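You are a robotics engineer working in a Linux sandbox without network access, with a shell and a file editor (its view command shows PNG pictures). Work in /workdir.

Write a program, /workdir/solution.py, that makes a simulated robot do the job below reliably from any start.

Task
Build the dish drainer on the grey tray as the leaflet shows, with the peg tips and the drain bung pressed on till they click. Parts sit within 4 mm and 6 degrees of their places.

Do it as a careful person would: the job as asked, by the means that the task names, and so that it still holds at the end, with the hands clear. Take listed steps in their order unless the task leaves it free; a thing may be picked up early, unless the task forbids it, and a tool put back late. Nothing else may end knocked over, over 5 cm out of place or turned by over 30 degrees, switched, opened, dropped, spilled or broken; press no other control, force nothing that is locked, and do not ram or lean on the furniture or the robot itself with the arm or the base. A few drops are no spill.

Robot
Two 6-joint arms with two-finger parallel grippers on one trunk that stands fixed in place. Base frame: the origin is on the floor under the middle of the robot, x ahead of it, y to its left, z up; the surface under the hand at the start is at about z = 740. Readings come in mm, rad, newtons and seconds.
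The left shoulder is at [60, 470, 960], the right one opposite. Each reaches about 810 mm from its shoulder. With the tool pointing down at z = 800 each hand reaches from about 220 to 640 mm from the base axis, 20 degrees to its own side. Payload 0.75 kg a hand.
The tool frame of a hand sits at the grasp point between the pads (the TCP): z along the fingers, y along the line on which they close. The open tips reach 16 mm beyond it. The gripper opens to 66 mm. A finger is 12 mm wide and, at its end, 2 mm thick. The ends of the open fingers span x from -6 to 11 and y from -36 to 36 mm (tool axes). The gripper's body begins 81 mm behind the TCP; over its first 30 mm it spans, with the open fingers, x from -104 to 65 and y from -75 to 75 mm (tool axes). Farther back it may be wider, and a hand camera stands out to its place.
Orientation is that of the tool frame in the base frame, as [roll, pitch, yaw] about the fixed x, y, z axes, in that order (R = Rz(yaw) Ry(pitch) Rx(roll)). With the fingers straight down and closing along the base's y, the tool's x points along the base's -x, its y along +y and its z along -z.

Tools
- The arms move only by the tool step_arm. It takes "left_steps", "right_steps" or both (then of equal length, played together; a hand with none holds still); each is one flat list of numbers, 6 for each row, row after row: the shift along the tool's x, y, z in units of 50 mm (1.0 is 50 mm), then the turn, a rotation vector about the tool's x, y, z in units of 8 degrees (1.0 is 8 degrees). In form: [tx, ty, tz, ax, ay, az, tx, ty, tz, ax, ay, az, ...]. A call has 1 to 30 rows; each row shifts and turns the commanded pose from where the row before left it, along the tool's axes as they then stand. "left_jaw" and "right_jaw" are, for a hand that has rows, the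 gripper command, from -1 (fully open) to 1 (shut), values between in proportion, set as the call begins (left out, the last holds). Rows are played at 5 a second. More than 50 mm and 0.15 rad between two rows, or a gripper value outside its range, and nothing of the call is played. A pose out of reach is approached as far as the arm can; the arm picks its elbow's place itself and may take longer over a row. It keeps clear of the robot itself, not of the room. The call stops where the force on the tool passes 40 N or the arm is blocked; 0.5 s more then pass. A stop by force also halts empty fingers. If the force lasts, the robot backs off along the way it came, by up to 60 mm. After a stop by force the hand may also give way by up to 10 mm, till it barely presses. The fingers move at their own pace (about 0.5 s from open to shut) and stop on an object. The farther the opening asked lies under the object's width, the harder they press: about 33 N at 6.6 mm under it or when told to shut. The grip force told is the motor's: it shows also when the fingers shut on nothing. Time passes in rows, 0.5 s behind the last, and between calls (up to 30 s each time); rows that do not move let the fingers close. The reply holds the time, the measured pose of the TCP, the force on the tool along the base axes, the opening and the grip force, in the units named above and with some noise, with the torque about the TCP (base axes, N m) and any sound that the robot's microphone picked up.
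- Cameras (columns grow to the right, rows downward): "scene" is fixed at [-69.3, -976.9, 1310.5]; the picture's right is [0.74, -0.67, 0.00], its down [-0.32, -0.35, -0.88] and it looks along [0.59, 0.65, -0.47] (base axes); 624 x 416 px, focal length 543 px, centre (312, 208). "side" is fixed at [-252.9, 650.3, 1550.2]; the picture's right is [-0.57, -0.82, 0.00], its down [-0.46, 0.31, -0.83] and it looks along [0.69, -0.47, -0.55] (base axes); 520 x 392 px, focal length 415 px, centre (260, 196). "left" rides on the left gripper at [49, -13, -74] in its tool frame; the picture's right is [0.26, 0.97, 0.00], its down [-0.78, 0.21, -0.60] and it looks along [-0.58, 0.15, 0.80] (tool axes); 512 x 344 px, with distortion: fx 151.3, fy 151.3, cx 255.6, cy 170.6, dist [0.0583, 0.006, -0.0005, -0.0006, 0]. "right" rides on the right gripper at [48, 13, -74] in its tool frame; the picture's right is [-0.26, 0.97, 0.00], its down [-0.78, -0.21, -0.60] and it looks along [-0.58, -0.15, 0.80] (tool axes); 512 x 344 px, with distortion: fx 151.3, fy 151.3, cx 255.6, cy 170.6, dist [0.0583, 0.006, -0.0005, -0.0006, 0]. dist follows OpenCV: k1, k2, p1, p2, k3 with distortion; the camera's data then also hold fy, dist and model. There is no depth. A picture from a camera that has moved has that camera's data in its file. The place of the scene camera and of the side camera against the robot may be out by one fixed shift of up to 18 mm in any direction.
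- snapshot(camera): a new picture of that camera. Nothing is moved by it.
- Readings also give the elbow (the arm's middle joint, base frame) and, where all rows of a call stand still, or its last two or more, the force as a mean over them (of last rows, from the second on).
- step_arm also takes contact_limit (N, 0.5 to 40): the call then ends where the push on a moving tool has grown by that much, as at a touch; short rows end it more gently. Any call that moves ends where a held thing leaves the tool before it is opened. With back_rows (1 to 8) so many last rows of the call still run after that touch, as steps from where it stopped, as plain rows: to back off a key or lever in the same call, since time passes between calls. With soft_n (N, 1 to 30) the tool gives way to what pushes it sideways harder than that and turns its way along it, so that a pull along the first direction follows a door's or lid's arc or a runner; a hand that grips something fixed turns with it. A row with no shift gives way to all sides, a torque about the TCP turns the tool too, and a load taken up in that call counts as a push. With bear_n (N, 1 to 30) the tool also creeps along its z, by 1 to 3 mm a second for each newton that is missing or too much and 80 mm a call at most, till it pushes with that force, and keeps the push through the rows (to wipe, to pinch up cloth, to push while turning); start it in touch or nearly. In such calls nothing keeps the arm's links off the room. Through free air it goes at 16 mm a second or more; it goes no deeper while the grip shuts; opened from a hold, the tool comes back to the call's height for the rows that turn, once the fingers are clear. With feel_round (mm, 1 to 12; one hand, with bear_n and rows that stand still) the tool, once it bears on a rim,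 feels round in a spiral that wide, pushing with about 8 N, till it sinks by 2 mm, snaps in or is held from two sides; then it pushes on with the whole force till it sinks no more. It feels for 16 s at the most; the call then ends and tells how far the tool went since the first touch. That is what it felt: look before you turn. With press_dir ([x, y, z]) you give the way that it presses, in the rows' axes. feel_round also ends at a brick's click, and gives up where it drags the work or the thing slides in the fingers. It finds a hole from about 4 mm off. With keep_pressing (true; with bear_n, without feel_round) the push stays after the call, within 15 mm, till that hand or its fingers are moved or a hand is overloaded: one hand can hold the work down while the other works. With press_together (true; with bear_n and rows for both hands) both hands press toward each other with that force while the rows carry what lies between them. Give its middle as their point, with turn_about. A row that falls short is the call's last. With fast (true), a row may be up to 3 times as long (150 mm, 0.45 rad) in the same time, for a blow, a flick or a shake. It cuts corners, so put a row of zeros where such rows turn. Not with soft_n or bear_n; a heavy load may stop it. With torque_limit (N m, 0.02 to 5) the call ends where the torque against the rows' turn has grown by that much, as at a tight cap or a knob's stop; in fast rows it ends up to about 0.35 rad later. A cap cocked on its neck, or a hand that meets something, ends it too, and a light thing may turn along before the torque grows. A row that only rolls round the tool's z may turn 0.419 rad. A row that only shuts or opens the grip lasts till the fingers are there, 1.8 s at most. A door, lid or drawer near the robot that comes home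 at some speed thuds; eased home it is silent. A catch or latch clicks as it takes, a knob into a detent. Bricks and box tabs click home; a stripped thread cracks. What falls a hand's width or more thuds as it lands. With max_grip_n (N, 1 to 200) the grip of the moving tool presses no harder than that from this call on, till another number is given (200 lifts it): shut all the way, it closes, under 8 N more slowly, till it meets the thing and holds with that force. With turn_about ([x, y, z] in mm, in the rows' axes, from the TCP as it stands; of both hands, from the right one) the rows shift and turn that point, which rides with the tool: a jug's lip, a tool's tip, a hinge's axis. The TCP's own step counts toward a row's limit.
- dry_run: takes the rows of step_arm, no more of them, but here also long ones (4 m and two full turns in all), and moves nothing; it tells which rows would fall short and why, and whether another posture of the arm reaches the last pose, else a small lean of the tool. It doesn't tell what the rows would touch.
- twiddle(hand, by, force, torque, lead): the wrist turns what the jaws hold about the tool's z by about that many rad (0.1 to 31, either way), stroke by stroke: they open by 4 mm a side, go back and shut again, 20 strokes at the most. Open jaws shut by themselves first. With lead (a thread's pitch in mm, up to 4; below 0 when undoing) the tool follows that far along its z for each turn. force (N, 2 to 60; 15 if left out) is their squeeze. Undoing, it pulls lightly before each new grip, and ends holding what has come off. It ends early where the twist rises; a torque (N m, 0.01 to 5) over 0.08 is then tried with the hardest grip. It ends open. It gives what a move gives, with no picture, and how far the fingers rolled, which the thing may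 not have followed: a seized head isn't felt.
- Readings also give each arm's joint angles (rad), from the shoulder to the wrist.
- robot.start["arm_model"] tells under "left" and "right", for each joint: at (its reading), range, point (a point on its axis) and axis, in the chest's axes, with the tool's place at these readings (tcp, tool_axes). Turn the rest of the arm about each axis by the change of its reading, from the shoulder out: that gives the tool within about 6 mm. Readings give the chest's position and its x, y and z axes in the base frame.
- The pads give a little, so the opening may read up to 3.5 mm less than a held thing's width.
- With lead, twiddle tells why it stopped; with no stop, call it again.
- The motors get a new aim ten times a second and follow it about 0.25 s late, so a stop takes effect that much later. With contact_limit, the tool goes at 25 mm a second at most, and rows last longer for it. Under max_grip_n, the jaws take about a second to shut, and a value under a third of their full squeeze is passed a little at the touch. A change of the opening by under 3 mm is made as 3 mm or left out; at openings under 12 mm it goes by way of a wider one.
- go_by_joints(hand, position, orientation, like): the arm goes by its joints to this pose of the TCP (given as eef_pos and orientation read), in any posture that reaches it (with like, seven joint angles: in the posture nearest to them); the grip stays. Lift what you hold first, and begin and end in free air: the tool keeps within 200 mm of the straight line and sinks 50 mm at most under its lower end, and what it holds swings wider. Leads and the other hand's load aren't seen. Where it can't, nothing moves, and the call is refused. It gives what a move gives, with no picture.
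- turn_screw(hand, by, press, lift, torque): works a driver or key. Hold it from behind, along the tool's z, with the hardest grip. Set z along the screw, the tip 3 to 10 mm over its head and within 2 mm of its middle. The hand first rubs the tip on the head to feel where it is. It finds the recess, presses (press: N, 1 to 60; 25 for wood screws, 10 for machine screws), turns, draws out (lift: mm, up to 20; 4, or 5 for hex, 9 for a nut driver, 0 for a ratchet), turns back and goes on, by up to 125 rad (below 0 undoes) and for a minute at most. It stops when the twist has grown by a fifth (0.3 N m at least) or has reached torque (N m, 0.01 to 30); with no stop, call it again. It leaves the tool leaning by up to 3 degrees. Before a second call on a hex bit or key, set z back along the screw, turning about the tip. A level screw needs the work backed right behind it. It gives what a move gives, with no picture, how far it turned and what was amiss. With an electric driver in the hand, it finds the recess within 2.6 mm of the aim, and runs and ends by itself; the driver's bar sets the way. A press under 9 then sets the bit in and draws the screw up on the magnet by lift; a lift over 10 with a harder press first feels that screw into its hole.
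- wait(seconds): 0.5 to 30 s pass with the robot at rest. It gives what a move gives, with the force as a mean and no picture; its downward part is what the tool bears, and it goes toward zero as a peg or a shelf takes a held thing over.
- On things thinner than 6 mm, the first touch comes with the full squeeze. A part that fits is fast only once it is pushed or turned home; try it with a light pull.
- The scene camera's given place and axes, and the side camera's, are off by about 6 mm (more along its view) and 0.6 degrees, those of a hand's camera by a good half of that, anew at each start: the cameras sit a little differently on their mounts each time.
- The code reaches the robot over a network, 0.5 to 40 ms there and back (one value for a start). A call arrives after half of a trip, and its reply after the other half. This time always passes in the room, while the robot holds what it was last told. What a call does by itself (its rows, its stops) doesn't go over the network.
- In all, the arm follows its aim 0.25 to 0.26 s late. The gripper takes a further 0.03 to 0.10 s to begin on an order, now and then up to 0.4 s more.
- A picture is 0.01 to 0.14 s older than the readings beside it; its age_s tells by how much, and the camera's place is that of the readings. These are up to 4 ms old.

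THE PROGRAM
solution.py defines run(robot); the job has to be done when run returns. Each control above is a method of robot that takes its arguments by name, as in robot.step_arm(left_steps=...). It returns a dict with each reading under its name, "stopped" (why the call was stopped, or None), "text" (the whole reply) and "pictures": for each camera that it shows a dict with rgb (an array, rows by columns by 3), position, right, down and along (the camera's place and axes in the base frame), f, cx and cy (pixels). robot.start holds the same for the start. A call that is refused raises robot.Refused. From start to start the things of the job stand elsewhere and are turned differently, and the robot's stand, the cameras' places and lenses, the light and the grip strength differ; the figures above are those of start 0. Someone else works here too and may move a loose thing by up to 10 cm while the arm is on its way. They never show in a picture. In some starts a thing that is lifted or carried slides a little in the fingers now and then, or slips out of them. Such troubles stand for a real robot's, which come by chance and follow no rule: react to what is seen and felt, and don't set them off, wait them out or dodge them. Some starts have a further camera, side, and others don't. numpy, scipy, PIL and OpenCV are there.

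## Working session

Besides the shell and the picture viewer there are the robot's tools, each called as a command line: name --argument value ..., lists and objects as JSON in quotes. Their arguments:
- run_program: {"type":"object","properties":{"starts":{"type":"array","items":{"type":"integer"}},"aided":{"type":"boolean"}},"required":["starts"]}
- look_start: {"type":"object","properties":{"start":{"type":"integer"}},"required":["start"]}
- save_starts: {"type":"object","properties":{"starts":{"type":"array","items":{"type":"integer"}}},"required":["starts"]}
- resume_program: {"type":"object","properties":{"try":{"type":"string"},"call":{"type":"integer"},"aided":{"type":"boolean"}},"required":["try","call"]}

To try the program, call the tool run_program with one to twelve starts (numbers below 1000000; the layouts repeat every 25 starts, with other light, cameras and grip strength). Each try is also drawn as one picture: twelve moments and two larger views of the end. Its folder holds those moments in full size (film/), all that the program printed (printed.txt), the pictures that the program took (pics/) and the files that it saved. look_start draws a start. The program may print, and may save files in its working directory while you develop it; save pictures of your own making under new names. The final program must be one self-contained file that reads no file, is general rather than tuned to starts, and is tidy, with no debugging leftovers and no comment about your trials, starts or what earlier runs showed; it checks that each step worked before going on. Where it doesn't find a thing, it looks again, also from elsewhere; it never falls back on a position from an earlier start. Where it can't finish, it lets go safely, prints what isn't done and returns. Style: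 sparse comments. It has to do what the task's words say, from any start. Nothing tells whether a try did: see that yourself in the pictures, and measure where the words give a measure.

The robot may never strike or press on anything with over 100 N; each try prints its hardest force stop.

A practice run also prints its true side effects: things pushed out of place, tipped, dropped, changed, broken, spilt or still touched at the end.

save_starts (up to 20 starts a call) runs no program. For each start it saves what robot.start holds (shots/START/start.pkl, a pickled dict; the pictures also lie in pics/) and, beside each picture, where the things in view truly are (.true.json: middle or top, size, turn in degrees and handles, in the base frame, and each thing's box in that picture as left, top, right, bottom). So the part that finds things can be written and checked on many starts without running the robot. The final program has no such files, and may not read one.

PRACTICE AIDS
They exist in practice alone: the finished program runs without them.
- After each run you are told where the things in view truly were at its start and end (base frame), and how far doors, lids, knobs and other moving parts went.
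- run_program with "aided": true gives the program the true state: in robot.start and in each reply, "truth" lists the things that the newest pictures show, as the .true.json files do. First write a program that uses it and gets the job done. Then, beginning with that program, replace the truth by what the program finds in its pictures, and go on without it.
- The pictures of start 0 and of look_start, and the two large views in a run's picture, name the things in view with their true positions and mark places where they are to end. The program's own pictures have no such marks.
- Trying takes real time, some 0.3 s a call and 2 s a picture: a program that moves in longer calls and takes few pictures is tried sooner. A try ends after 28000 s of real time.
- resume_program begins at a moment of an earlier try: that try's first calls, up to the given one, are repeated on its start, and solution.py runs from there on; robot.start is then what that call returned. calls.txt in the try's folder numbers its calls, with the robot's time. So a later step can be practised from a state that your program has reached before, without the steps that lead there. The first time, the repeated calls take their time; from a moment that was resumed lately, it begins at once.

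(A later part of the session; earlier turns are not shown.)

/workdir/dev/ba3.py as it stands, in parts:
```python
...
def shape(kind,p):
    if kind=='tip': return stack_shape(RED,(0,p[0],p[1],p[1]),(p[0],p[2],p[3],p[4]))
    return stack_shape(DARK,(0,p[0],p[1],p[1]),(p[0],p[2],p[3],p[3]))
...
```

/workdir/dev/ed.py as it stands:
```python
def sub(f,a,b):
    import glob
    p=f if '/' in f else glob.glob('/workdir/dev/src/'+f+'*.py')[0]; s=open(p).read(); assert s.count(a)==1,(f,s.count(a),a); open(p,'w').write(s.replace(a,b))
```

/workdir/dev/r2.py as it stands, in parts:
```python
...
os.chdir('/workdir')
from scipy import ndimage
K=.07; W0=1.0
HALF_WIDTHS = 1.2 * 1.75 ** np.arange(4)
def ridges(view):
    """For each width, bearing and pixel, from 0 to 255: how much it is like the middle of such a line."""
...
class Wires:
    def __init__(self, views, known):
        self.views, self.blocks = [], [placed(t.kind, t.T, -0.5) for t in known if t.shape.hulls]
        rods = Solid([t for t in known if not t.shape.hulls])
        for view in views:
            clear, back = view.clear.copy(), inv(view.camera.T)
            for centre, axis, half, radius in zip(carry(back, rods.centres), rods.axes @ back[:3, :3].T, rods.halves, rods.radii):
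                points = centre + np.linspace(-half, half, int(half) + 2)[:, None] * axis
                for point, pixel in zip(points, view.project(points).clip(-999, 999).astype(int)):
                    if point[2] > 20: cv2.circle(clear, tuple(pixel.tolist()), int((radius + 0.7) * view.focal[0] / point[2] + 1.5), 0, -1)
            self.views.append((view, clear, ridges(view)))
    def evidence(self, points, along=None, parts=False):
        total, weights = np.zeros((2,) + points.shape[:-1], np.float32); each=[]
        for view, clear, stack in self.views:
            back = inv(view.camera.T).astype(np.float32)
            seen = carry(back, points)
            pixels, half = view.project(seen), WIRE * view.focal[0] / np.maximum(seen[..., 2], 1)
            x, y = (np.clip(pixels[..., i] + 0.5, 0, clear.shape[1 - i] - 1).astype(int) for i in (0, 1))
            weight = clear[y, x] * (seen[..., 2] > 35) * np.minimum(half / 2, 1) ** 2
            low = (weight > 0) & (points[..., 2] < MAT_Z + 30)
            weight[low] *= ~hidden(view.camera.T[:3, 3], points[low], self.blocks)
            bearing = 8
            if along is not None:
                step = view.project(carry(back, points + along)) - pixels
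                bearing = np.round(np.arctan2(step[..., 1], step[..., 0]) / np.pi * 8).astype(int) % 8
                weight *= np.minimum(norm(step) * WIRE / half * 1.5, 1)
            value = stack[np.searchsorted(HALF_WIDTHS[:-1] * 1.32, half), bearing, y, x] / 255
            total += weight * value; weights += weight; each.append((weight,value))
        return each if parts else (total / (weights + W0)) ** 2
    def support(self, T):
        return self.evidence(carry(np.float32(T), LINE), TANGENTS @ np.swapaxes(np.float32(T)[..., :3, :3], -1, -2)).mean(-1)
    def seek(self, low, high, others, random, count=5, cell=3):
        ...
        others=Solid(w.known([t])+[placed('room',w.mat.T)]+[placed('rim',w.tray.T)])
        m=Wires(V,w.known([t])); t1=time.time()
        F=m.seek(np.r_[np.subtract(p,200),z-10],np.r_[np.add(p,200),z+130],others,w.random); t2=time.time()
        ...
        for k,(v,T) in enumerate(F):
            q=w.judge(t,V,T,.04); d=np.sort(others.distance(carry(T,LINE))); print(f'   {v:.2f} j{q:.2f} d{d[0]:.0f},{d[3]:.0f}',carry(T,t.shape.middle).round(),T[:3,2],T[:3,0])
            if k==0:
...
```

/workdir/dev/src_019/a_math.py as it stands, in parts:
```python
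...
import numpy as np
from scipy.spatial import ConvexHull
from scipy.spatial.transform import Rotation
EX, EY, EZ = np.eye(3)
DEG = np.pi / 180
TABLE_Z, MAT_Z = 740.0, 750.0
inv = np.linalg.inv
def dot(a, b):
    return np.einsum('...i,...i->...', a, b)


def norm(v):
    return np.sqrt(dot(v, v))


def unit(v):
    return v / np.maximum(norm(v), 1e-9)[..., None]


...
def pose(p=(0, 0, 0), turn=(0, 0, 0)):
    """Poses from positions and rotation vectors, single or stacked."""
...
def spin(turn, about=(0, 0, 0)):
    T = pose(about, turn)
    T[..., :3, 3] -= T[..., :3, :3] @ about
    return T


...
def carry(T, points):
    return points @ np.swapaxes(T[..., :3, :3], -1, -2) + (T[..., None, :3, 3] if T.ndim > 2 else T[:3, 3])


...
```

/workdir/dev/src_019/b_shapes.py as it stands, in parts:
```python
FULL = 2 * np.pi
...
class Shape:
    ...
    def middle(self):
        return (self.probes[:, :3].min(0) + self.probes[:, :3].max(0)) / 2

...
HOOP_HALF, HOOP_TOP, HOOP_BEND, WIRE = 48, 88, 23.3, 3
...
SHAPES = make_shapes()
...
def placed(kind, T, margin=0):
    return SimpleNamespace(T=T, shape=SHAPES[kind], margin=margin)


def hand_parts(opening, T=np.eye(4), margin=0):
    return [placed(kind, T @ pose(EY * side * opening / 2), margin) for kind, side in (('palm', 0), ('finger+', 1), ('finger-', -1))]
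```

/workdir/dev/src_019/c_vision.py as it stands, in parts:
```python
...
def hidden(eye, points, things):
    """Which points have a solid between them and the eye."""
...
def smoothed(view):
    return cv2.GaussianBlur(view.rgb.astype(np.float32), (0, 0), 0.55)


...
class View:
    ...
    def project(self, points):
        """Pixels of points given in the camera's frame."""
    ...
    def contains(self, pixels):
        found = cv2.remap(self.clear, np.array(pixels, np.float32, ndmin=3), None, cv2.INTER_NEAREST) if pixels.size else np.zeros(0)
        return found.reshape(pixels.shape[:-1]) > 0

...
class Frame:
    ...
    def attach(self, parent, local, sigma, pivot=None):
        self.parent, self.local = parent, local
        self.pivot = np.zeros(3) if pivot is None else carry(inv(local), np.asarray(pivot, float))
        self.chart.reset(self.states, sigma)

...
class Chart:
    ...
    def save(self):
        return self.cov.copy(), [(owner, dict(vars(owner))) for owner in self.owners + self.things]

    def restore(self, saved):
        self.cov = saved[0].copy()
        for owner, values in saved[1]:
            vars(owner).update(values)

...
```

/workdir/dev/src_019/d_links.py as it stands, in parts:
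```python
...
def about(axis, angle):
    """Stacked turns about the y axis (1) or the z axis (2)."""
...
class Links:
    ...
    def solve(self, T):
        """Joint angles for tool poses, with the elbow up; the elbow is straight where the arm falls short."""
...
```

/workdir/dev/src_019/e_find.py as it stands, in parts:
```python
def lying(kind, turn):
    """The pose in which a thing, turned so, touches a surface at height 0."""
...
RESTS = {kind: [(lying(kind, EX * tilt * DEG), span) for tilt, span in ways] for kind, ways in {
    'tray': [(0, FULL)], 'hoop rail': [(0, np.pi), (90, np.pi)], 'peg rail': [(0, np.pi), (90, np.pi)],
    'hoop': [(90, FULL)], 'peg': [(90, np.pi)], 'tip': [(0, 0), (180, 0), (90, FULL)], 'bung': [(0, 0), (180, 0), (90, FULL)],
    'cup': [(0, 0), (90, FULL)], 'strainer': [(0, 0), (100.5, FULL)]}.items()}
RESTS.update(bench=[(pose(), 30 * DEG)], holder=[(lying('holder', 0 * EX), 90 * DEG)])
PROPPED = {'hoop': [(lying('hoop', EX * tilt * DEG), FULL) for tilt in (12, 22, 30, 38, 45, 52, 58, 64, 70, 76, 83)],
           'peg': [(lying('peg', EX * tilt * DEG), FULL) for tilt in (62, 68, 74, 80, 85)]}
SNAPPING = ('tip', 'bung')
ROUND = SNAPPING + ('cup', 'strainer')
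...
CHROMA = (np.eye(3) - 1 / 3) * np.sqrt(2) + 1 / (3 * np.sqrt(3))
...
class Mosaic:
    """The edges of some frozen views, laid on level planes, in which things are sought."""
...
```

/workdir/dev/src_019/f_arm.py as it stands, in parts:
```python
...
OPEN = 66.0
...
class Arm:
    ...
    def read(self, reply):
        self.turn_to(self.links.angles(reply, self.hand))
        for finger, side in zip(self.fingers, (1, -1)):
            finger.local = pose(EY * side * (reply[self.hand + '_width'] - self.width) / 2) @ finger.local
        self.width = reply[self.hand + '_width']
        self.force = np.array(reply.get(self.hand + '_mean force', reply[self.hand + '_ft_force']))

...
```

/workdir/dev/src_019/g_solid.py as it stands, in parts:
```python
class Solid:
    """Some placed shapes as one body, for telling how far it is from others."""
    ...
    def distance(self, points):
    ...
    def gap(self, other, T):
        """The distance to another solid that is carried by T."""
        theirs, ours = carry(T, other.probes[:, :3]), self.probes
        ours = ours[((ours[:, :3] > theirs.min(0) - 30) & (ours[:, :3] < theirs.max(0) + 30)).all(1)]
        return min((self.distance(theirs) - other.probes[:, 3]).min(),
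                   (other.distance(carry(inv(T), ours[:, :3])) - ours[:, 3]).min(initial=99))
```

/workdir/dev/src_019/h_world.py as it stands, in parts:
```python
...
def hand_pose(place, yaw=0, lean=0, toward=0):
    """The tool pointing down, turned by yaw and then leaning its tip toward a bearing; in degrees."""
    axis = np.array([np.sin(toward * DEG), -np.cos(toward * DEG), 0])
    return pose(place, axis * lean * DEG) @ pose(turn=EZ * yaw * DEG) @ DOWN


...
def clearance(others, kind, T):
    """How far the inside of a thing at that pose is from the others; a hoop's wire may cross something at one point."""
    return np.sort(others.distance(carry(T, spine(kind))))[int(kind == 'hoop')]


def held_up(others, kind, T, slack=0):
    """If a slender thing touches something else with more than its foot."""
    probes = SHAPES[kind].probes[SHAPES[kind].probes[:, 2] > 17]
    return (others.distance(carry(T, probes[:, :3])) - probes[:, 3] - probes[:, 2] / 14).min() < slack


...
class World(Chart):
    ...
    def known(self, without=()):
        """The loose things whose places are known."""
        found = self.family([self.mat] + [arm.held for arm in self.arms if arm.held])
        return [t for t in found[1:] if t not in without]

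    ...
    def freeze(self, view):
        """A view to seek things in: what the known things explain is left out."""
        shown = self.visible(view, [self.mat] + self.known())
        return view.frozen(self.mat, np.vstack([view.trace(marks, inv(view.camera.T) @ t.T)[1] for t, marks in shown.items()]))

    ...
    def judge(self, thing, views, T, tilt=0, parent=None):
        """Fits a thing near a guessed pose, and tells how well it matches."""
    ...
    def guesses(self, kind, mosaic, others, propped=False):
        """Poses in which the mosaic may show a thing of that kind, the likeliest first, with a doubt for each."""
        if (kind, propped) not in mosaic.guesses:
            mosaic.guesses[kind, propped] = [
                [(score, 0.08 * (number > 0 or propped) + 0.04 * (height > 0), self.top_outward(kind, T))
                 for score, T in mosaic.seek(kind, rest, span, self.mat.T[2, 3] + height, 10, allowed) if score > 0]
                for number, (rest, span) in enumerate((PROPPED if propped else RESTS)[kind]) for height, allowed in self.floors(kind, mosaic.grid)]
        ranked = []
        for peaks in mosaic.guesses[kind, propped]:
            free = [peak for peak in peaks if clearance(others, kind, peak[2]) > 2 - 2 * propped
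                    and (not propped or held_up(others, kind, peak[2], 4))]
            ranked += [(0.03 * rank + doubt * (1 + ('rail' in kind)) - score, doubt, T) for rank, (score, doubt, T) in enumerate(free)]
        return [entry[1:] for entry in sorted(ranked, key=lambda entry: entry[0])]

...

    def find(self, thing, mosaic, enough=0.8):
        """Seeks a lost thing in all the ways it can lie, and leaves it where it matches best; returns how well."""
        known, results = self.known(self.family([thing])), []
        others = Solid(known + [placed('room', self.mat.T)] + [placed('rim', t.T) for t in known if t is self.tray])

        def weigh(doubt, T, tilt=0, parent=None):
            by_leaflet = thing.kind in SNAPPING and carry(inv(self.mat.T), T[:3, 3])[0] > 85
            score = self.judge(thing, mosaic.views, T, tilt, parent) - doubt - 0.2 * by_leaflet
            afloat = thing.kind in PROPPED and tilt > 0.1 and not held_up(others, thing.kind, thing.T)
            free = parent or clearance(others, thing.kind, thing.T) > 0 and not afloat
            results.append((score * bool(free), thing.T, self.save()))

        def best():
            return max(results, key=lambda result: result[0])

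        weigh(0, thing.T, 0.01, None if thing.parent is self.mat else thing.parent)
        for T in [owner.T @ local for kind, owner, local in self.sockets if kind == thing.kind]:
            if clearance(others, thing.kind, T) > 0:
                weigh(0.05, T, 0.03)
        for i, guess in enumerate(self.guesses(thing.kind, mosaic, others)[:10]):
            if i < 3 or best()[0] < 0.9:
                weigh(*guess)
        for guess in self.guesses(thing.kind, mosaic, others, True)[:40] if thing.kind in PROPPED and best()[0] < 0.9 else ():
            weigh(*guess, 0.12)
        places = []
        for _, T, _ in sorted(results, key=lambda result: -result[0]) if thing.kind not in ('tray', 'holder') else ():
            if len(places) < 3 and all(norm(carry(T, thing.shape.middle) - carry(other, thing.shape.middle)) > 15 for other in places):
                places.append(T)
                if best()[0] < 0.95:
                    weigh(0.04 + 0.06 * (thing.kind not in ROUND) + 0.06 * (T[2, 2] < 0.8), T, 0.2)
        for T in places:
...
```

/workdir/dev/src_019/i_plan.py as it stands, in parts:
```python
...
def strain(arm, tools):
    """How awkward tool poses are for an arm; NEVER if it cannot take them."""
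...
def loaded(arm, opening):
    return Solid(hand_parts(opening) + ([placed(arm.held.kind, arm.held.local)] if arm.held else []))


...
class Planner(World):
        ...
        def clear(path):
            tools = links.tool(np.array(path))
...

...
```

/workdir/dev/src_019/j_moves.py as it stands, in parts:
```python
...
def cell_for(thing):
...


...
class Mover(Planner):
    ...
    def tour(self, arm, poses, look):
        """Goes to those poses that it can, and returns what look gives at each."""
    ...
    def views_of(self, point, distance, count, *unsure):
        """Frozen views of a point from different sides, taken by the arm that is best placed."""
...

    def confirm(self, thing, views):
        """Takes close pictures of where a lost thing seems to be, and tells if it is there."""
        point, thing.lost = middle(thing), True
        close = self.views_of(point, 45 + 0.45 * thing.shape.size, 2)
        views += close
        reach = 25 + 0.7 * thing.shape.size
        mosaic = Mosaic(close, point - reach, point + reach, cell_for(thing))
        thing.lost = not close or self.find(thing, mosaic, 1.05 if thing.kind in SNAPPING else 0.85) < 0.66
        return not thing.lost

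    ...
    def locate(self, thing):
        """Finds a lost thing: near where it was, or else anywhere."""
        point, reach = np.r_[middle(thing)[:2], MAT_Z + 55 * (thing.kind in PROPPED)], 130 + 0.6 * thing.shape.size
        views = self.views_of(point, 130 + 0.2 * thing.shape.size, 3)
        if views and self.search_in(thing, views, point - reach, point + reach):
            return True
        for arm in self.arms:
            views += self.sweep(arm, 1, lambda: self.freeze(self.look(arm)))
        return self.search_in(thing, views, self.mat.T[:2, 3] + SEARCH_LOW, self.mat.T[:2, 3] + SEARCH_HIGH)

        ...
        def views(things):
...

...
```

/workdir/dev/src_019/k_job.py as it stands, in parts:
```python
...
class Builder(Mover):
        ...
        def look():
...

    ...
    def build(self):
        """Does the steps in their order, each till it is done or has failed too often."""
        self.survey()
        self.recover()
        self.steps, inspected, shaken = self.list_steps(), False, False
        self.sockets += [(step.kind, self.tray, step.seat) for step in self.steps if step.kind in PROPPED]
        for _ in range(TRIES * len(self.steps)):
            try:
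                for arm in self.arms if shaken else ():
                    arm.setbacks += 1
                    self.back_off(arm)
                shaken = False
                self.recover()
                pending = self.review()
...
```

View /workdir/dev/v/c.png

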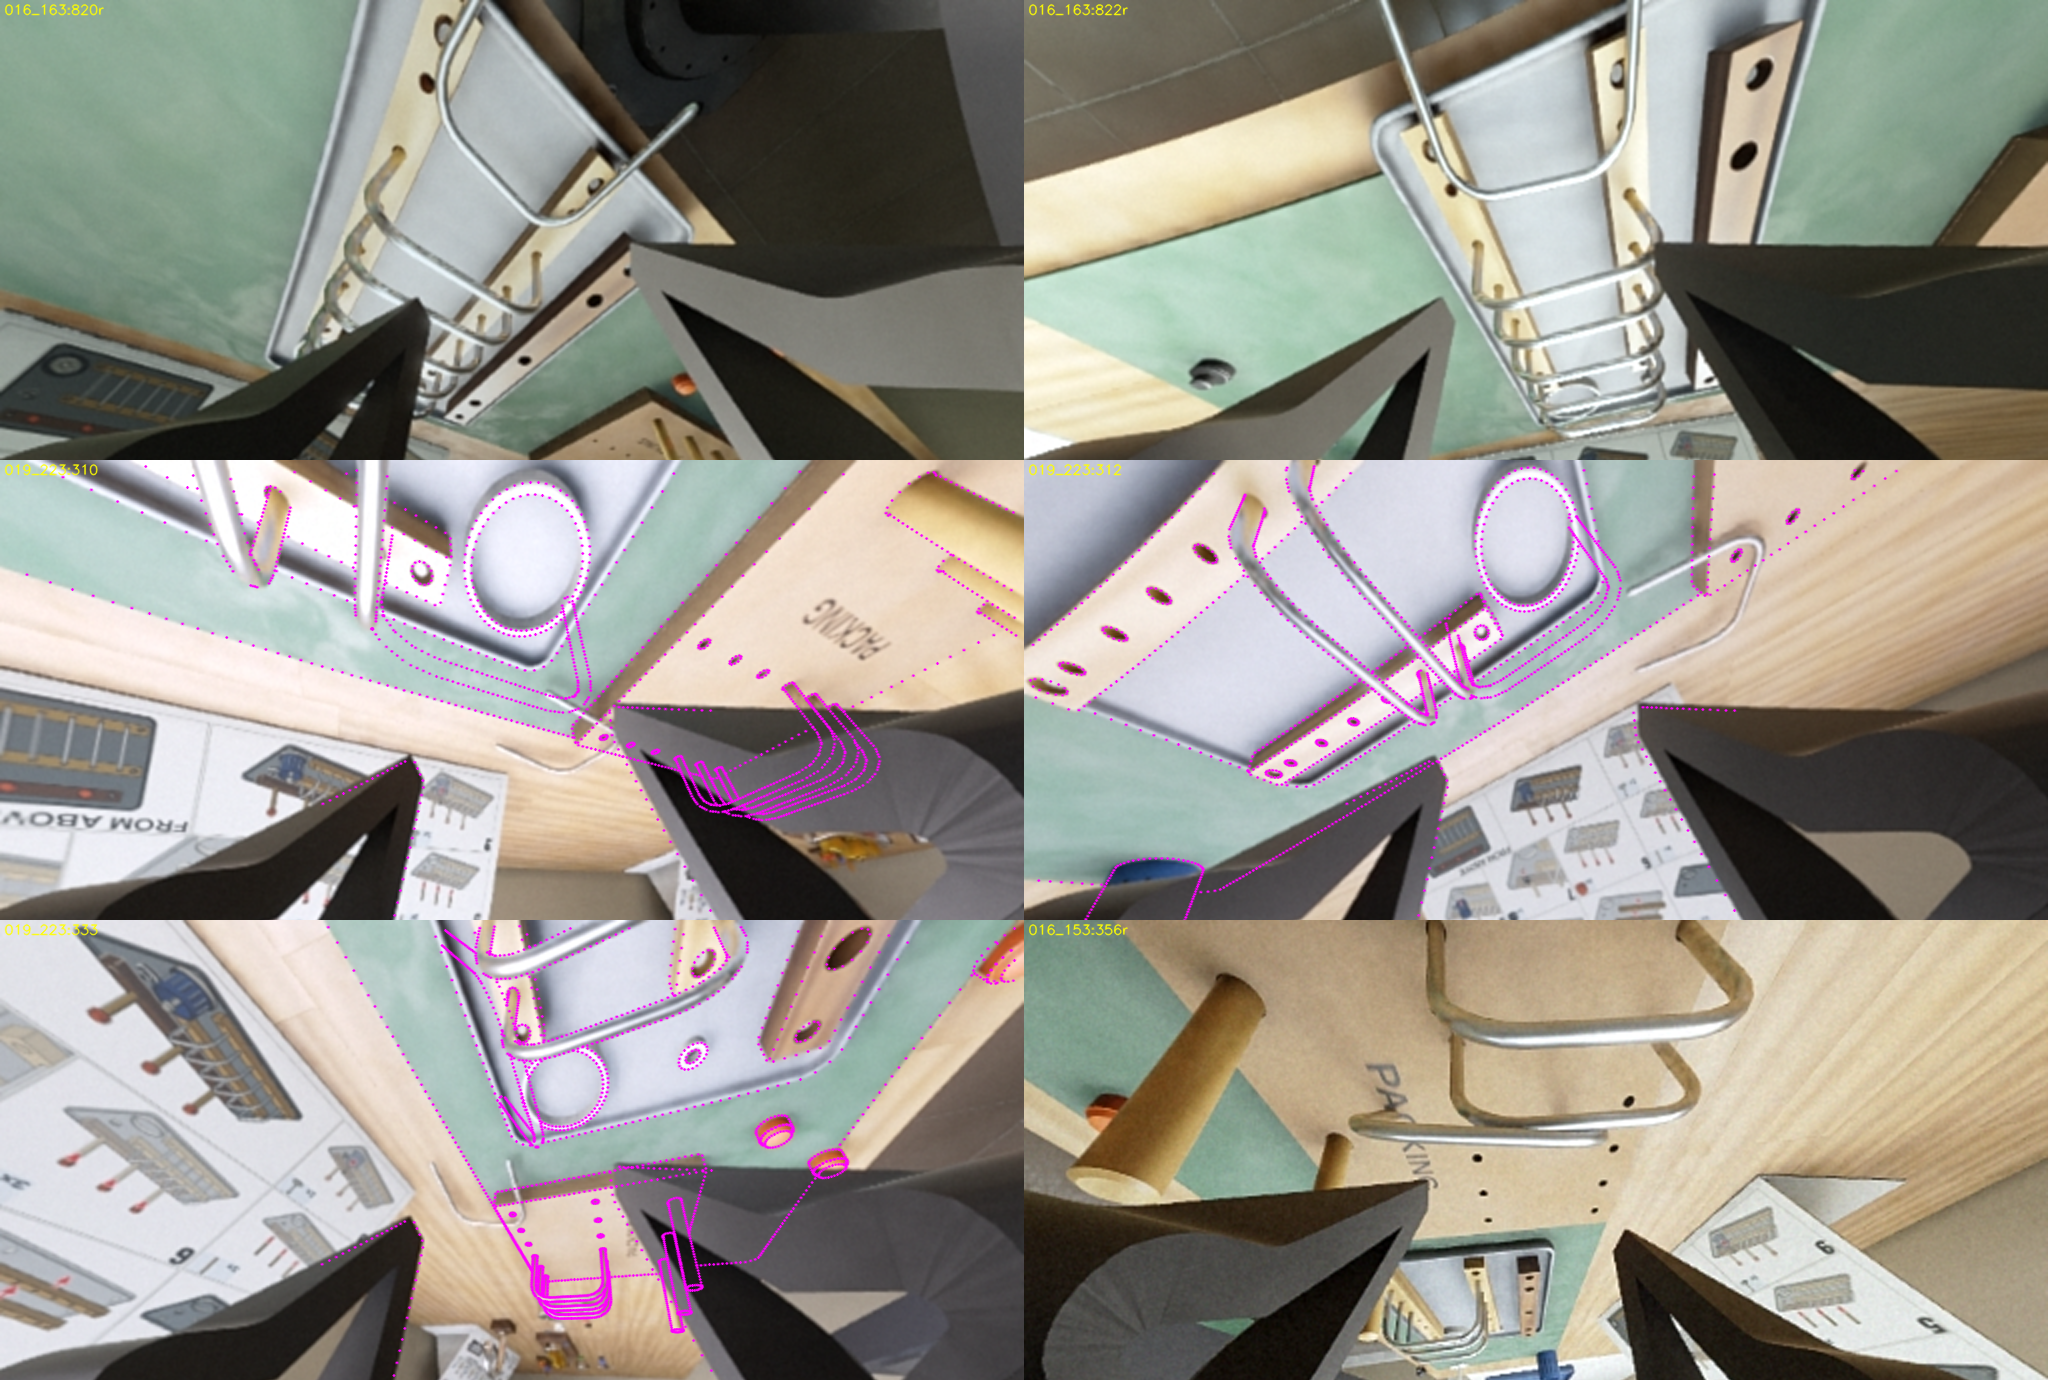

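```bash
cd /workdir; python - <<'EOF'
s=open('dev/r2.py').read()
s=s.replace("self.views.append((view, clear, ridges(view)))","self.views.append((view, cv2.distanceTransform(clear, cv2.DIST_L2, 3), ridges(view)))")
s=s.replace("weight = clear[y, x] * (seen","weight = (clear[y, x] > np.maximum(half * 1.3 - 2, 0)) * (seen")
s=s.replace("def __init__(self, views, known):\n","def __init__(self, views, known, others):\n        self.others = others\n")
s=s.replace("""        return self.evidence(carry(np.float32(T), LINE), TANGENTS @ np.swapaxes(np.float32(T)[..., :3, :3], -1, -2)).mean(-1)""",
"""        points = carry(np.float32(T), LINE)
        gaps = self.others.distance(points.reshape(-1, 3)).reshape(points.shape[:-1])
        shown = self.evidence(points, TANGENTS @ np.swapaxes(np.float32(T)[..., :3, :3], -1, -2))
        lever = (points - points.mean(-2, keepdims=True))[..., :2] @ about(2, np.arange(8) * np.pi / 4)[:, 0, :2].T
        loose = (gaps[..., None] + np.maximum(-lever, 0) * 0.7).min(-2).max(-1)
        return shown.mean(-1) * np.exp(-np.maximum(1 - gaps, 0).sum(-1) / 40 - np.clip(loose - 7, 0, 25) / 40)""")
s=s.replace("m=Wires(V,w.known([t]))","m=Wires(V,w.known([t]),others)")
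s=s.replace("print(f'   {v:.2f} j{q:.2f}","print(f'   {v:.2f} > {m.support(t.T):.2f} {norm(carry(t.T,LINE)-carry(T,LINE)).max():.0f}mm j{q:.2f}")
s=s.replace("count=5","count=3")
open('dev/r2.py','w').write(s)
EOF
time python dev/r2.py; cat dev/src/f_arm.py | sed -n 1,175p
```

```text
runs/019_start219 3 3+8s
   0.30 > 0.20 3mm j0.63 d4,5 [638. 245. 793.] [ 0.2  -0.88 -0.43] [-0.4  -0.48  0.78]
   0.29 > 0.21 6mm j0.64 d2,4 [640. 229. 788.] [ 0.12  0.97 -0.22] [ 0.46 -0.25 -0.85]
   0.29 > 0.19 4mm j0.56 d6,8 [636. 249. 795.] [ 0.31 -0.75 -0.58] [-0.35 -0.66  0.67]
runs/019_start219 6 6+9s
   0.36 > 0.28 5mm j0.45 d3,3 [641. 238. 786.] [-0.02  1.   -0.  ] [ 0.47  0.   -0.88]
   0.34 > 0.17 6mm j0.55 d1,4 [640. 239. 788.] [ 0.11 -0.98 -0.19] [ 0.45  0.22 -0.87]
   0.34 > 0.17 5mm j0.55 d4,6 [636. 239. 793.] [ 0.15 -0.95 -0.26] [ 0.45  0.3  -0.84]
runs/019_start223 3 2+5s
   0.25 > 0.25 3mm j0.86 d2,5 [666.  35. 770.] [-0.02  0.97  0.23] [-0.98 -0.07  0.21]
   0.15 > 0.15 3mm j0.66 d11,17 [657.  37. 783.] [0.07 0.99 0.12] [-0.97  0.04  0.24]
   0.09 > 0.03 6mm j0.54 d2,17 [663.  15. 798.] [-0.29  0.74  0.6 ] [-0.91 -0.01 -0.42]
runs/019_start223 6 4+6s
   0.29 > 0.14 5mm j0.81 d1,3 [668.  32. 768.] [0.03 0.97 0.22] [-0.98 -0.02  0.21]
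   0.22 > 0.17 2mm j0.51 d1,2 [583. -83. 802.] [ 0.5  -0.13 -0.86] [-0.06 -0.99  0.12]
   0.21 > 0.09 7mm j0.54 d-2,0 [ 581. -100.  803.] [ 0.14  0.96 -0.24] [ 0.5  -0.28 -0.82]
runs/016_start153 3 2+5s
   0.11 > 0.08 5mm j0.52 d-7,6 [530.  76. 806.] [0.24 0.62 0.75] [-0.97  0.13  0.2 ]
   0.09 > 0.07 2mm j0.86 d38,39 [615. -62. 835.] [-0.05 -0.99 -0.09] [-0.88  0.01  0.48]
   0.09 > 0.02 6mm j0.92 d37,38 [613. -83. 837.] [-0.44 -0.89  0.11] [ 0.75 -0.43 -0.51]
runs/016_start163 3 2+6s
   0.21 > 0.06 10mm j0.38 d4,4 [ 276. -237.  801.] [-0.02  0.84 -0.54] [ 0.03 -0.54 -0.84]
   0.19 > 0.07 11mm j0.45 d4,4 [ 276. -243.  815.] [-0.03  1.   -0.01] [ 0.01 -0.01 -1.  ]
   0.19 > 0.06 11mm j0.42 d4,5 [ 275. -235.  806.] [-0.02  0.99  0.11] [ 0.01  0.11 -0.99]
runs/016_start168 3 2+6s
   0.41 > 0.26 5mm j1.06 d6,6 [378.  39. 760.] [ 0.74  0.68 -0.01] [-0.68  0.74 -0.01]
   0.39 > 0.25 6mm j1.00 d1,2 [378.  42. 764.] [ 0.75  0.63 -0.2 ] [ 0.66 -0.75  0.08]
   0.35 > 0.23 7mm j1.00 d1,4 [373.  34. 761.] [0.71 0.7  0.12] [ 0.7  -0.71 -0.05]
runs/017_start196 3 2+7s
   0.22 > 0.12 6mm j0.78 d0,6 [ 461. -115.  780.] [-0.23 -0.95  0.22] [-0.94  0.16 -0.3 ]
   0.20 > 0.17 6mm j0.77 d3,4 [ 459. -114.  778.] [-0.17 -0.99  0.02] [ 0.98 -0.16  0.08]
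   0.11 > 0.10 4mm j1.06 d36,55 [ 618. -160.  845.] [-0.52 -0.69  0.51] [-0.55  0.72  0.41]
OFFSETS = np.array([15, 10, 10, 45, 25, 50]) * 1e-3
WANDER = 1.2e-3
SAG = np.array([0, 2.72, 1.45, 12, 10, 0]) * 1e-3
FRICTION, LOAD_FRICTION = np.array([2.7, 6.8, 8.8, 3.4, 5, 2.8]) * 1e-3, np.array([0, 1.58, 0, 0, 0, 0]) * 1e-3
GIVE = np.array([6, 4, 3.3, 23, 9, 60]) * 1e-3
OPEN = 66.0


def camera_pose(picture):
    return from_axes(picture['position'], picture['right'], picture['down'], picture['along'])


def eased(length, step):
    """Shares of a way for rows that start and end gently."""
    count = int(length / step) + 1 + (length > 0.5 * step) + (length > 2 * step)
    speed = np.minimum(np.minimum(np.arange(count), np.arange(count)[::-1]) + 1, 3)
    return np.cumsum(speed) / speed.sum()


class Arm:
    """An arm as a frame of the map, which holds what has to be added to the joint readings."""

    def __init__(self, world, hand):
        start = world.robot.start
        self.world, self.hand, self.links = world, hand, Links(start, hand)
        self.states, self.errors = world.allot(12), np.zeros(12)
        world.reset(self.states, np.r_[OFFSETS, [WANDER] * 6])
        self.aim = self.reading = self.links.angles(start, hand)
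        self.home = pose((300, self.links.shoulder[1], 1060), EY * np.pi)
        self.held, self.grip, self.misses, self.setbacks = None, None, 0, 0
        self.turning, self.trim = np.zeros(6), np.zeros(6)
        picture = world.picture(hand)
        self.mount = inv(read_pose(start, hand)) @ camera_pose(picture)
        self.camera = Frame(world, self, self.mount, [3.5] * 3 + [0.008] * 3)
        self.lens = View(picture, self.camera)
        self.fingers = [Thing(world, kind, self, pose(), [0.1, 0.2, 0.1] + [0.001] * 3) for kind in ('finger+', 'finger-')]
        self.fingers[0].margin = self.fingers[1].margin = 1.5
        self.width = 0
        world.owners += [self, self.camera]
        self.read(start)

    @property
    def bias(self):
        return self.errors[:6] + self.errors[6:]

    def correct(self, change):
        self.errors = self.errors + change
        self.q = self.reading + self.bias
        self.T = self.links.tool(self.q)
        self.joint_twists = None

    def twists(self):
        if self.joint_twists is None:
            self.joint_twists = np.tile(self.links.twists(self.q), 2)
        result = np.zeros((6, len(self.world.cov)))
        result[:, self.states] = self.joint_twists
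        return result

    def turn_to(self, reading):
        """Takes new joint readings; the part of the errors that goes with the posture fades."""
        kept, cov, states = np.exp(-norm(reading - self.reading) / 0.6), self.world.cov, self.states[6:]
        cov[states, :] *= kept
        cov[:, states] *= kept
        cov[states, states] += WANDER ** 2 * (1 - kept ** 2)
        self.reading = reading
        self.correct(np.r_[np.zeros(6), self.errors[6:] * (kept - 1)])

    def read(self, reply):
        self.turn_to(self.links.angles(reply, self.hand))
        for finger, side in zip(self.fingers, (1, -1)):
            finger.local = pose(EY * side * (reply[self.hand + '_width'] - self.width) / 2) @ finger.local
        self.width = reply[self.hand + '_width']
        self.force = np.array(reply.get(self.hand + '_mean force', reply[self.hand + '_ft_force']))

    def snapshot(self):
        picture = self.world.picture(self.hand)
        self.turn_to(self.links.refine(self.reading, camera_pose(picture) @ inv(self.mount)))
        view = View(picture, self.camera)
        view.reading, view.fingers, view.blockers = self.reading, self.fingers, self.world.other(self).parts(2.5)
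        return view

    def parts(self, margin=0):
        return hand_parts(self.width, self.T, margin) + [placed('forearm', self.links.chain(self.q)[2], margin)]

    def aim_for(self, q, turning):
        """The joint command that brings the arm to q against its sag and its friction."""
        load = self.links.weight_torques(q)
        return q - self.bias - SAG * load + (FRICTION + LOAD_FRICTION * np.abs(load)) * np.tanh(turning / 7e-4)

    def push_for(self, force, at):
        """What to add to the joint command for the arm to press with that force at that point."""
        return GIVE * (self.links.twists(self.q).T @ np.r_[force, np.cross(at, force)]) * 1e-3

    def jump(self, aim):
        """Sets the joint command outright, for short moves that have to be exact."""
        T = self.links.tool(aim)
        try:
            reply = self.world.call('go_by_joints', hand=self.hand, position=T[:3, 3].tolist(),
                                    orientation=Rotation.from_matrix(T[:3, :3]).as_euler('xyz').tolist(),
                                    like=np.insert(aim * self.links.signs, 2, 0).tolist())
        except self.world.robot.Refused:
            return self.play(np.linspace(self.aim, aim, 4)[[1, 2, 3, 3]])
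        self.aim = aim
        return reply

    def anchor(self, T=None):
        """Makes the command known again, and lets the arm rest where it is, or at a pose close to that."""
        self.jump(self.aim_for(self.q if T is None else self.links.solve(T), np.zeros(6)))

    def settle(self, T, back):
        """Comes to a pose from a little way back, so that every joint ends turning one known way, and learns the miss."""
        q = self.links.solve(T)
        ahead = q - self.links.solve(pose(back) @ T)
        self.turning = np.where(ahead < 0, -1.0, 1.0)
        self.jump(self.aim_for(q - self.turning * np.maximum(np.abs(ahead), 0.003), -self.turning))
        self.advance(T)
        self.trim = np.clip(self.trim + q - self.q, -0.015, 0.015)

    def advance(self, T, extra=0):
        """Goes on the way it settled."""
        return self.jump(self.aim_for(self.links.solve(T), self.turning) + self.trim + extra)

    def bear_along(self, poses, forces, at):
        """Goes on from a touch through the poses, pressing at a point with a force for each."""
        aims, path = [], self.links.solve(np.array(poses))
        for last, q, force in zip(path, path[1:], forces):
            self.turning = np.where(np.abs(q - last) > 1e-3, np.sign(q - last), self.turning)
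            aims.append(self.aim_for(q, self.turning) + self.trim + self.push_for(force, at))
        return self.play(np.array(aims))

    def play(self, aims, opening=None, **options):
        """Sends joint commands as rows; a stop ends it."""
        if opening is not None:
            options[self.hand + '_jaw'] = float(np.clip(1 - 2 * opening / OPEN, -1, 1))
        aims = np.vstack([np.linspace(a, b, int(self.span(a, b) / 42) + 2)[1:] for a, b in zip([self.aim, *aims], aims)])
        for first in range(0, len(aims), 30):
            poses = self.links.tool(np.vstack([self.aim, aims[first:first + 30]]))
            steps = inv(poses[:-1]) @ poses[1:]
            rows = np.hstack([steps[:, :3, 3] / 50, rotvec(steps) / (8 * DEG)]).round(6)
            reply = self.world.call('step_arm', **{self.hand + '_steps': rows.ravel().tolist()}, **options)
            self.aim = aims[first:first + 30][-1]
            if reply['stopped']:
                break
        return reply

    def follow(self, path, opening=None, rest=1, **options):
        """Goes through true joint angles, one row each."""
        aims, last, turning, self.trim = [], self.q, np.zeros(6), np.zeros(6)
        for q in path:
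            turning = q - last if (q != last).any() else turning
            aims.append(self.aim_for(q, turning))
            last = q
        return self.play(np.array(aims + aims[-1:] * rest), opening, **options)

    def nearest(self, T):
        """Joint angles for the pose, or for one near it that is within easy reach."""
        way = T[:3, 3] - T[:3, 2] * self.links.palm - self.links.shoulder
        q = self.links.solve(pose(-unit(way) * max(norm(way) - 585, 0)) @ T)
        return np.clip(q, self.links.low + 0.11, self.links.high - 0.11)

    def span(self, start, end):
        """How far the tool goes between two postures; a turn counts as its arc at 300 mm."""
        poses = self.links.tool(np.linspace(start, end, 13))
        steps = inv(poses[:-1]) @ poses[1:]
        return 12 * max(norm(steps[:, :3, 3]).max(), 300 * norm(rotvec(steps)).max())

    def swing(self, start, end, step=34):
        """Joint angles on the straight way between two postures."""
        return list(start + (end - start) * eased(max(self.span(start, end), 150 * np.abs(end - start).max()), step)[:, None])

    def line(self, start, end, step=20):
        """Joint angles on the straight way between two tool poses."""
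        shift, turn = offset(start, end)
        shares = eased(max(norm(shift), 300 * norm(turn)), step)
        return list(self.links.solve(np.array([blend(start, end, share) for share in shares])))
real	1m25.928s
user	1m10.575s
sys	0m21.811s
```

```bash
cd /workdir; cat > dev/e60.py <<'EOF'
from ed import *
sub('a_','from scipy.spatial import ConvexHull','from scipy import ndimage\nfrom scipy.spatial import ConvexHull')
sub('e_',"""PROPPED = {'hoop': [(lying('hoop', EX * tilt * DEG), FULL) for tilt in (12, 22, 30, 38, 45, 52, 58, 64, 70, 76, 83)],
           'peg': [(lying('peg', EX * tilt * DEG), FULL) for tilt in (62, 68, 74, 80, 85)]}
SNAPPING = ('tip', 'bung')""","""PROPPED_PEGS = [(lying('peg', EX * tilt * DEG), FULL) for tilt in (62, 68, 74, 80, 85)]
SLENDER, SNAPPING = ('hoop', 'peg'), ('tip', 'bung')""")
open('dev/src/g_wires.py','w').write('''HALF_WIDTHS = 1.2 * 1.75 ** np.arange(4)  # of the wire in a picture, in pixels


def centre_line(kind, count):
    """Evenly spread points along a chain of rods, and its direction at each."""
    rods = SHAPES[kind].rods
    ends = np.vstack([rods[:, :3], rods[-1, 3:6]])
    way = np.r_[0, np.cumsum(norm(np.diff(ends, axis=0)))]
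    stops = np.array([np.interp(np.linspace(0, way[-1], count + 1), way, column) for column in ends.T], np.float32).T
    return (stops[1:] + stops[:-1]) / 2, unit(np.diff(stops, axis=0))


HOOP_LINE, HOOP_RUN = centre_line('hoop', 28)


def ridges(view):
    """For each width, for each of eight bearings and their best, from 0 to 255: how much a pixel is like the middle of a wire."""
    grid = np.float32(np.dstack(np.meshgrid(*map(np.arange, view.clear.shape[::-1]))))

    def beside(image, shift):
        return [cv2.remap(image, grid + np.float32(side * shift), None, cv2.INTER_LINEAR, borderMode=cv2.BORDER_REPLICATE) for side in (1, -1)]

    stack = np.zeros((len(HALF_WIDTHS), 9) + view.clear.shape, np.uint8)
    for layers, half in zip(stack, HALF_WIDTHS):
        soft = cv2.GaussianBlur(np.log(smoothed(view) + 40) @ CHROMA.astype(np.float32), (0, 0), 0.4 * half)
        for layer, (along, across) in zip(layers, about(2, np.arange(8) * -np.pi / 8)[:, :2, :2]):
            ridge = np.sqrt(np.maximum(dot(*(soft - side for side in beside(soft, (1.3 * half + 1) * across))), 0))
            ridge = (ridge + np.minimum(*beside(ridge, (half + 1) * along))) / 2
            layer[:] = 255 * ridge / np.hypot(ridge, 0.07)
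        layers[8] = layers.max(0)
    return stack


def elbow_room(view, rods):
    """How many pixels each pixel is from what is struck out, or covered by the rods."""
    clear, back = view.clear.copy(), inv(view.camera.T)
    for centre, axis, half, radius in zip(rods.centres, rods.axes, rods.halves, rods.radii):
        points = carry(back, centre + np.linspace(-half, half, int(half) + 2)[:, None] * axis)
        points = points[points[:, 2] > 20]
        for pixel, depth in zip(view.project(points).clip(-999, 999).astype(int).tolist(), points[:, 2]):
            cv2.circle(clear, pixel, int(radius * view.focal[0] / depth), 0, -1)
    return cv2.distanceTransform(clear, cv2.DIST_L2, 3)


class Wires:
    """Where some frozen views agree on a wire that no known thing explains. A fallen hoop is sought in it, in any pose."""

    def __init__(self, views, known, others):
        self.others, self.blocks = others, [placed(t.kind, t.T, -0.5) for t in known if t.shape.hulls]
        rods = Solid(t for t in known if not t.shape.hulls)
        self.views = [(view, elbow_room(view, rods), ridges(view)) for view in views]

    def evidence(self, points, run=None):
        """From 0 to 1 at each point: how plainly a wire passes through it, in that direction or in any."""
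        total, weights = np.zeros((2,) + points.shape[:-1], np.float32)
        for view, room, stack in self.views:
            back = np.float32(inv(view.camera.T))
            seen = carry(back, points)
            pixels, half, bearing = view.project(seen), WIRE * view.focal[0] / np.maximum(seen[..., 2], 1), 8
            x, y = (np.clip(pixels[..., i] + 0.5, 0, room.shape[1 - i] - 1).astype(int) for i in (0, 1))
            weight = (room[y, x] > np.maximum(1.3 * half - 2, 0)) * (seen[..., 2] > 35) * np.minimum(half / 2, 1) ** 2
            low = (weight > 0) & (points[..., 2] < MAT_Z + 30)
            weight[low] *= ~hidden(view.camera.T[:3, 3], points[low], self.blocks)
            if run is not None:
                step = view.project(carry(back, points + run)) - pixels
                bearing = np.round(np.arctan2(step[..., 1], step[..., 0]) / np.pi * 8).astype(int) % 8
                weight *= np.minimum(1.5 * WIRE * norm(step) / half, 1)
            total += weight * stack[np.searchsorted(HALF_WIDTHS[:-1] * 1.32, half), bearing, y, x]
            weights += weight
        return (total / (255 * (weights + 1))) ** 2

    def support(self, T):
        """How plainly hoops show at these poses; less if they would cut into something, or topple."""
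        points = carry(np.float32(T), HOOP_LINE)
        shown = self.evidence(points, HOOP_RUN @ np.swapaxes(np.float32(T)[..., :3, :3], -1, -2)).mean(-1)
        gaps = self.others.distance(points.reshape(-1, 3)).reshape(points.shape[:-1])
        levers = (points - points.mean(-2, keepdims=True))[..., :2] @ about(2, np.arange(8) * FULL / 8)[:, 0, :2].T
        fall = (gaps[..., None] + 0.7 * np.maximum(levers, 0)).min(-2).max(-1)
        return shown * np.exp(-(np.maximum(1 - gaps, 0).sum(-1) + np.clip(fall - 7, 0, 25)) / 40)

    def seek(self, low, high, random, cell=3):
        """The likeliest pose of a hoop between two corners, and its support."""
        grid = np.moveaxis(np.mgrid[low[0]:high[0]:cell, low[1]:high[1]:cell, low[2]:high[2]:cell], 0, -1).astype(np.float32)
        sharp = np.array([self.evidence(slab) * np.clip(self.others.distance(slab.reshape(-1, 3)) / 2 + 0.5, 0, 1).reshape(slab.shape[:2])
                          for slab in grid])
        wide = ndimage.gaussian_filter(ndimage.maximum_filter(sharp, 3), 1)

        def along(field):
            return lambda T: field[tuple(((carry(np.float32(T), HOOP_LINE) - low) / cell + 0.5).astype(int).clip(0, np.subtract(field.shape, 1)).T)].mean(0)

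        share, count = sharp.ravel().astype(float) ** 4 + 1e-12, 200000
        T = pose(turn=Rotation.random(count, random_state=random).as_rotvec())
        T[:, :3, 3] = random.choice(grid.reshape(-1, 3), count, p=share / share.sum()) - dot(T[:, :3, :3], random.choice(HOOP_LINE, count)[:, None])
        for score, step, keep in ((along(wide), 5, 4000), (along(wide), 2.5, 2000), (along(sharp), 2, 1000), (self.support, 2, 150), (self.support, 1, 40)):
            T = T[np.argsort(-score(T))[:3 * keep]]
            T = T[np.sort(np.unique((carry(T, HOOP_LINE[::9]).reshape(len(T), -1) / (3 * step)).round(), axis=0, return_index=True)[1])[:keep]]
            values = score(T)
            for _ in range(25):
                shift, turn = random.normal(size=(2, len(T), 3)) * step * random.random((len(T), 1))
                tried = pose(shift) @ T @ spin(turn / 40, HOOP_LINE.mean(0))
                new = score(tried)
                T[new > values], values = tried[new > values], np.maximum(new, values)
        return T[values.argmax()], values.max()
''')
sub('h_','''    """If a slender thing touches something else with more than its foot."""
    probes = SHAPES[kind].probes[SHAPES[kind].probes[:, 2] > 17]''','''    """If a slender thing touches something else with more than its foot."""
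    probes = SHAPES[kind].probes[SHAPES[kind].probes[:, 2] > 17]''')
sub('h_',"enumerate((PROPPED if propped else RESTS)[kind])","enumerate(PROPPED_PEGS if propped else RESTS[kind])")
sub('h_',"""        others = Solid(known + [placed('room', self.mat.T)] + [placed('rim', t.T) for t in known if t is self.tray])

        def weigh""","""        others = Solid(known + [placed('room', self.mat.T)] + [placed('rim', t.T) for t in known if t is self.tray])
        if thing.kind == 'hoop':
            return self.find_hoop(thing, mosaic, Wires(mosaic.views, known, others))

        def weigh""")
sub('h_',"afloat = thing.kind in PROPPED and tilt","afloat = thing.kind == 'peg' and tilt")
sub('h_',"[:40] if thing.kind in PROPPED and best()","[:40] if thing.kind == 'peg' and best()")
sub('h_','''    def find(self, thing, mosaic, enough=0.8):''','''    def find_hoop(self, hoop, mosaic, wires):
        """Leaves a lost hoop where its wire shows best, or in a pair of free holes that agrees with that; returns how well it shows."""
        T, support = wires.seek(np.r_[mosaic.grid[0, 0], TABLE_Z], np.r_[mosaic.grid[-1, -1], MAT_Z + 130], self.random)
        local = inv(self.mat.T) @ T
        hoop.attach(self.mat, local, [1.5] * 3 + [0.03] * 3, carry(local, hoop.shape.middle))
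        results = [(min(support / (0.3 * hoop.level), 0.8), self.save())]
        for T in [owner.T @ local for kind, owner, local in self.sockets if kind == 'hoop']:
            if clearance(wires.others, 'hoop', T) > 0:
                score = self.judge(hoop, mosaic.views, T, 0.03)
                results.append((score * min(wires.evidence(carry(hoop.T, HOOP_LINE)).mean() / (0.7 * support + 0.01), 1), self.save()))
        score, state = max(results, key=lambda result: result[0])
        self.restore(state)
        return score

    def find(self, thing, mosaic, enough=0.8):''')
sub('j_','''    def confirm(self, thing, views):
        """Takes close pictures of where a lost thing seems to be, and tells if it is there."""
        point, thing.lost = middle(thing), True
        close = self.views_of(point, 45 + 0.45 * thing.shape.size, 2)
        views += close
        reach = 25 + 0.7 * thing.shape.size
        mosaic = Mosaic(close, point - reach, point + reach, cell_for(thing))''','''    def views_round(self, points, distance, count):
        """Frozen views of some points from as many different sides as the arms can reach."""
        centre, scene, offers, sights, chosen = points.mean(0), self.scene(), [], [], []
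        for arm, _ in itertools.product(self.arms, range(500)):
            yaw, lean, toward, x, y, far = self.random.uniform((-120, 0, -180, -60, -1, 0.5), (120, 55, 180, 70, 1, 1.4))
            offers.append((arm, hand_pose(centre, yaw, lean, toward) @ pose((-x, y * distance, -far * distance))))
        offers = [(arm, T) for arm, T in offers if T[2, 3] > MAT_Z + 125 and strain(arm, T) < 10]
        worth = np.zeros(len(offers))
        for i, (arm, T) in enumerate(offers):
            mount = arm.camera.local
            seen = carry(inv(T @ mount), points)
            shown = arm.lens.contains(arm.lens.project(seen)) & ~hidden(0 * EZ, seen, hand_parts(OPEN, inv(mount), 3)[1:])
            sights.append(centre - (T @ mount)[:3, 3])
            worth[i] = shown.mean() * min((distance + 80) / norm(sights[i]), 1) ** 2 * (1 - strain(arm, T) / 30) / (1 + bool(arm.held))
        while len(chosen) < count and worth.max(initial=0) > 0.02:
            i = worth.argmax()
            arm, T = offers[i]
            if scene.gap(loaded(arm, OPEN), T) > 25:
                chosen.append(offers[i])
                worth *= np.clip(norm(unit(np.array(sights)) - unit(sights[i])) / 0.6, 0.1, 1)
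            worth[i] = 0
        return [view for arm in self.arms for view in self.tour(
            arm, sorted((T for owner, T in chosen if owner is arm), key=lambda T: arm.links.solve(T)[5]), lambda: self.freeze(self.look(arm)))]

    def confirm(self, thing, views):
        """Takes close pictures of where a lost thing seems to be, and tells if it is there."""
        point, thing.lost, hoop = middle(thing), True, thing.kind == 'hoop'
        close = self.views_round(carry(thing.T, HOOP_LINE), 110, 5) if hoop else self.views_of(point, 45 + 0.45 * thing.shape.size, 2)
        views += close
        reach = 25 + 0.7 * thing.shape.size
        mosaic = Mosaic(views if hoop else close, point - reach, point + reach, cell_for(thing))''')
sub('j_','''MAT_Z + 55 * (thing.kind in PROPPED)], 130 + 0.6 * thing.shape.size
        views = self.views_of(point, 130 + 0.2 * thing.shape.size, 3)''','''MAT_Z + 55 * (thing.kind in SLENDER)], 130 + 0.6 * thing.shape.size
        if thing.kind == 'hoop':
            views = self.views_round(point + np.mgrid[-2:3, -2:3, -1:1].reshape(3, -1).T * 45, 170, 7)
        else:
            views = self.views_of(point, 130 + 0.2 * thing.shape.size, 3)''')
sub('k_',"if step.kind in PROPPED]","if step.kind in SLENDER]")
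EOF
cat dev/build.py dev/lib.py | head -50; python dev/e60.py; grep -n PROPPED dev/src/*; sed -n 175,214p dev/src/k_job.py
```

```text
import glob,sys
parts=[open(f).read().strip('\n') for f in sorted(glob.glob('/workdir/dev/src/*.py'))]
extra=[open(f).read().strip('\n') for f in sys.argv[1:]]
open('/workdir/solution.py','w').write('\n\n\n'.join(parts+extra)+'\n')
import glob,os,sys,pickle,time
os.environ.setdefault('OMP_NUM_THREADS','1'); os.environ.setdefault('OPENBLAS_NUM_THREADS','1')
sys.path.insert(0,'/workdir/dev')
for _f in sorted(glob.glob('/workdir/dev/src/*.py')): exec(compile(open(_f).read(),_f,'exec'))
from show import sheet
np.set_printoptions(precision=2,suppress=True,linewidth=170)
def overlay(chart,view,z=2,things=None,crop=None):
    im=cv2.resize(view.rgb,None,fx=z,fy=z,interpolation=cv2.INTER_CUBIC)
    for t,m in chart.visible(view,things or chart.things).items():
        _,u,n,w,_=view.trace(m,inv(view.camera.T)@t.T)
        for p in u[w>0]: cv2.circle(im,tuple(int(k) for k in np.rint(((p+.5)*z-.5)*8)),5+z,(255,0,255),-1,cv2.LINE_AA,3)
    return im if crop is None else im[crop[1]*z:crop[3]*z,crop[0]*z:crop[2]*z]
dev/src/e_find.py:15:PROPPED_PEGS = [(lying('peg', EX * tilt * DEG), FULL) for tilt in (62, 68, 74, 80, 85)]
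dev/src/h_world.py:154:                for number, (rest, span) in enumerate(PROPPED_PEGS if propped else RESTS[kind]) for height, allowed in self.floors(kind, mosaic.grid)]
        tips = [steps('tip', [raised(peg.seat, 106.5)], 11.5, [peg])[0] for peg in pegs]
        bung = steps('bung', [pose(BUNG_SEAT)], 8.3)
        cup = steps('cup', [pose(CUP_SEAT)], 13)
        return rails + peg_rail + hoops + pegs + tips + bung + cup + steps('strainer', [raised(cup[0].seat, 4)], 68, cup)

    def seat(self, step):
        """Where a step's part has to go, by where the parts under it really sit."""
        T = self.tray.T @ step.seat
        moves = [under.part.T @ inv(self.tray.T @ under.seat @ nearest_turn(under.part, self.tray.T @ under.seat)) for under in step.on]
        if step.kind == 'hoop':
            feet = [carry(move, carry(self.tray.T, np.array([step.seat[0, 3], under.seat[1, 3], 25])))
                    for move, under in zip(moves, step.on)]
            across = unit((feet[0] - feet[1]) * [1, 1, 0])
            return from_axes(np.r_[np.mean(feet, 0)[:2], T[2, 3]], across * np.sign(across @ T[:3, 0]),
                             np.cross(EZ, across) * np.sign(across @ T[:3, 0]), EZ)
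        mouth = T[:3, 3] + EZ * step.travel
        return pose(carry(moves[0], mouth) - mouth) @ T if moves else T

    def sits(self, step, part):
        """If the part is in its place."""
        T = self.seat(step) @ nearest_turn(part, self.seat(step))
        shift = middle(part) - carry(T, part.shape.middle)
        axes = [2] if len(TURNS[part.kind]) > 2 else [0, 2]
        return norm(shift) < 4 and all(part.T[:3, i] @ T[:3, i] > np.cos(6 * DEG) for i in axes)

    def pin(self, step, part):
        """Enters in the map that the part is in the step's seat, with the play that it has there."""
        T, parent = self.seat(step), step.on[0].part if len(step.on) == 1 else self.tray
        local = inv(parent.T) @ T @ nearest_turn(part, T)
        tilt = 0.002 if 'rail' in part.kind else 0.025 if part.kind in ('hoop', 'peg') else 0.012
        part.attach(parent, local, [0.3, 0.3, 0.8 if part.kind in SNAPPING else 0.2, tilt, tilt, 0.003], local[:3, 3])

    def watch(self, arm, *unsure):
        """Looks, and gives up the attempt if something is not where the map has it."""
        self.look(arm, *unsure)
        for thing in unsure:
            thing.lost = thing.parent not in self.arms and self.amiss(thing, 0.55)
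        for thing in self.sought() + [t for t in unsure if t.lost]:
            raise Setback(f'the {thing.kind} is not where it was')
```

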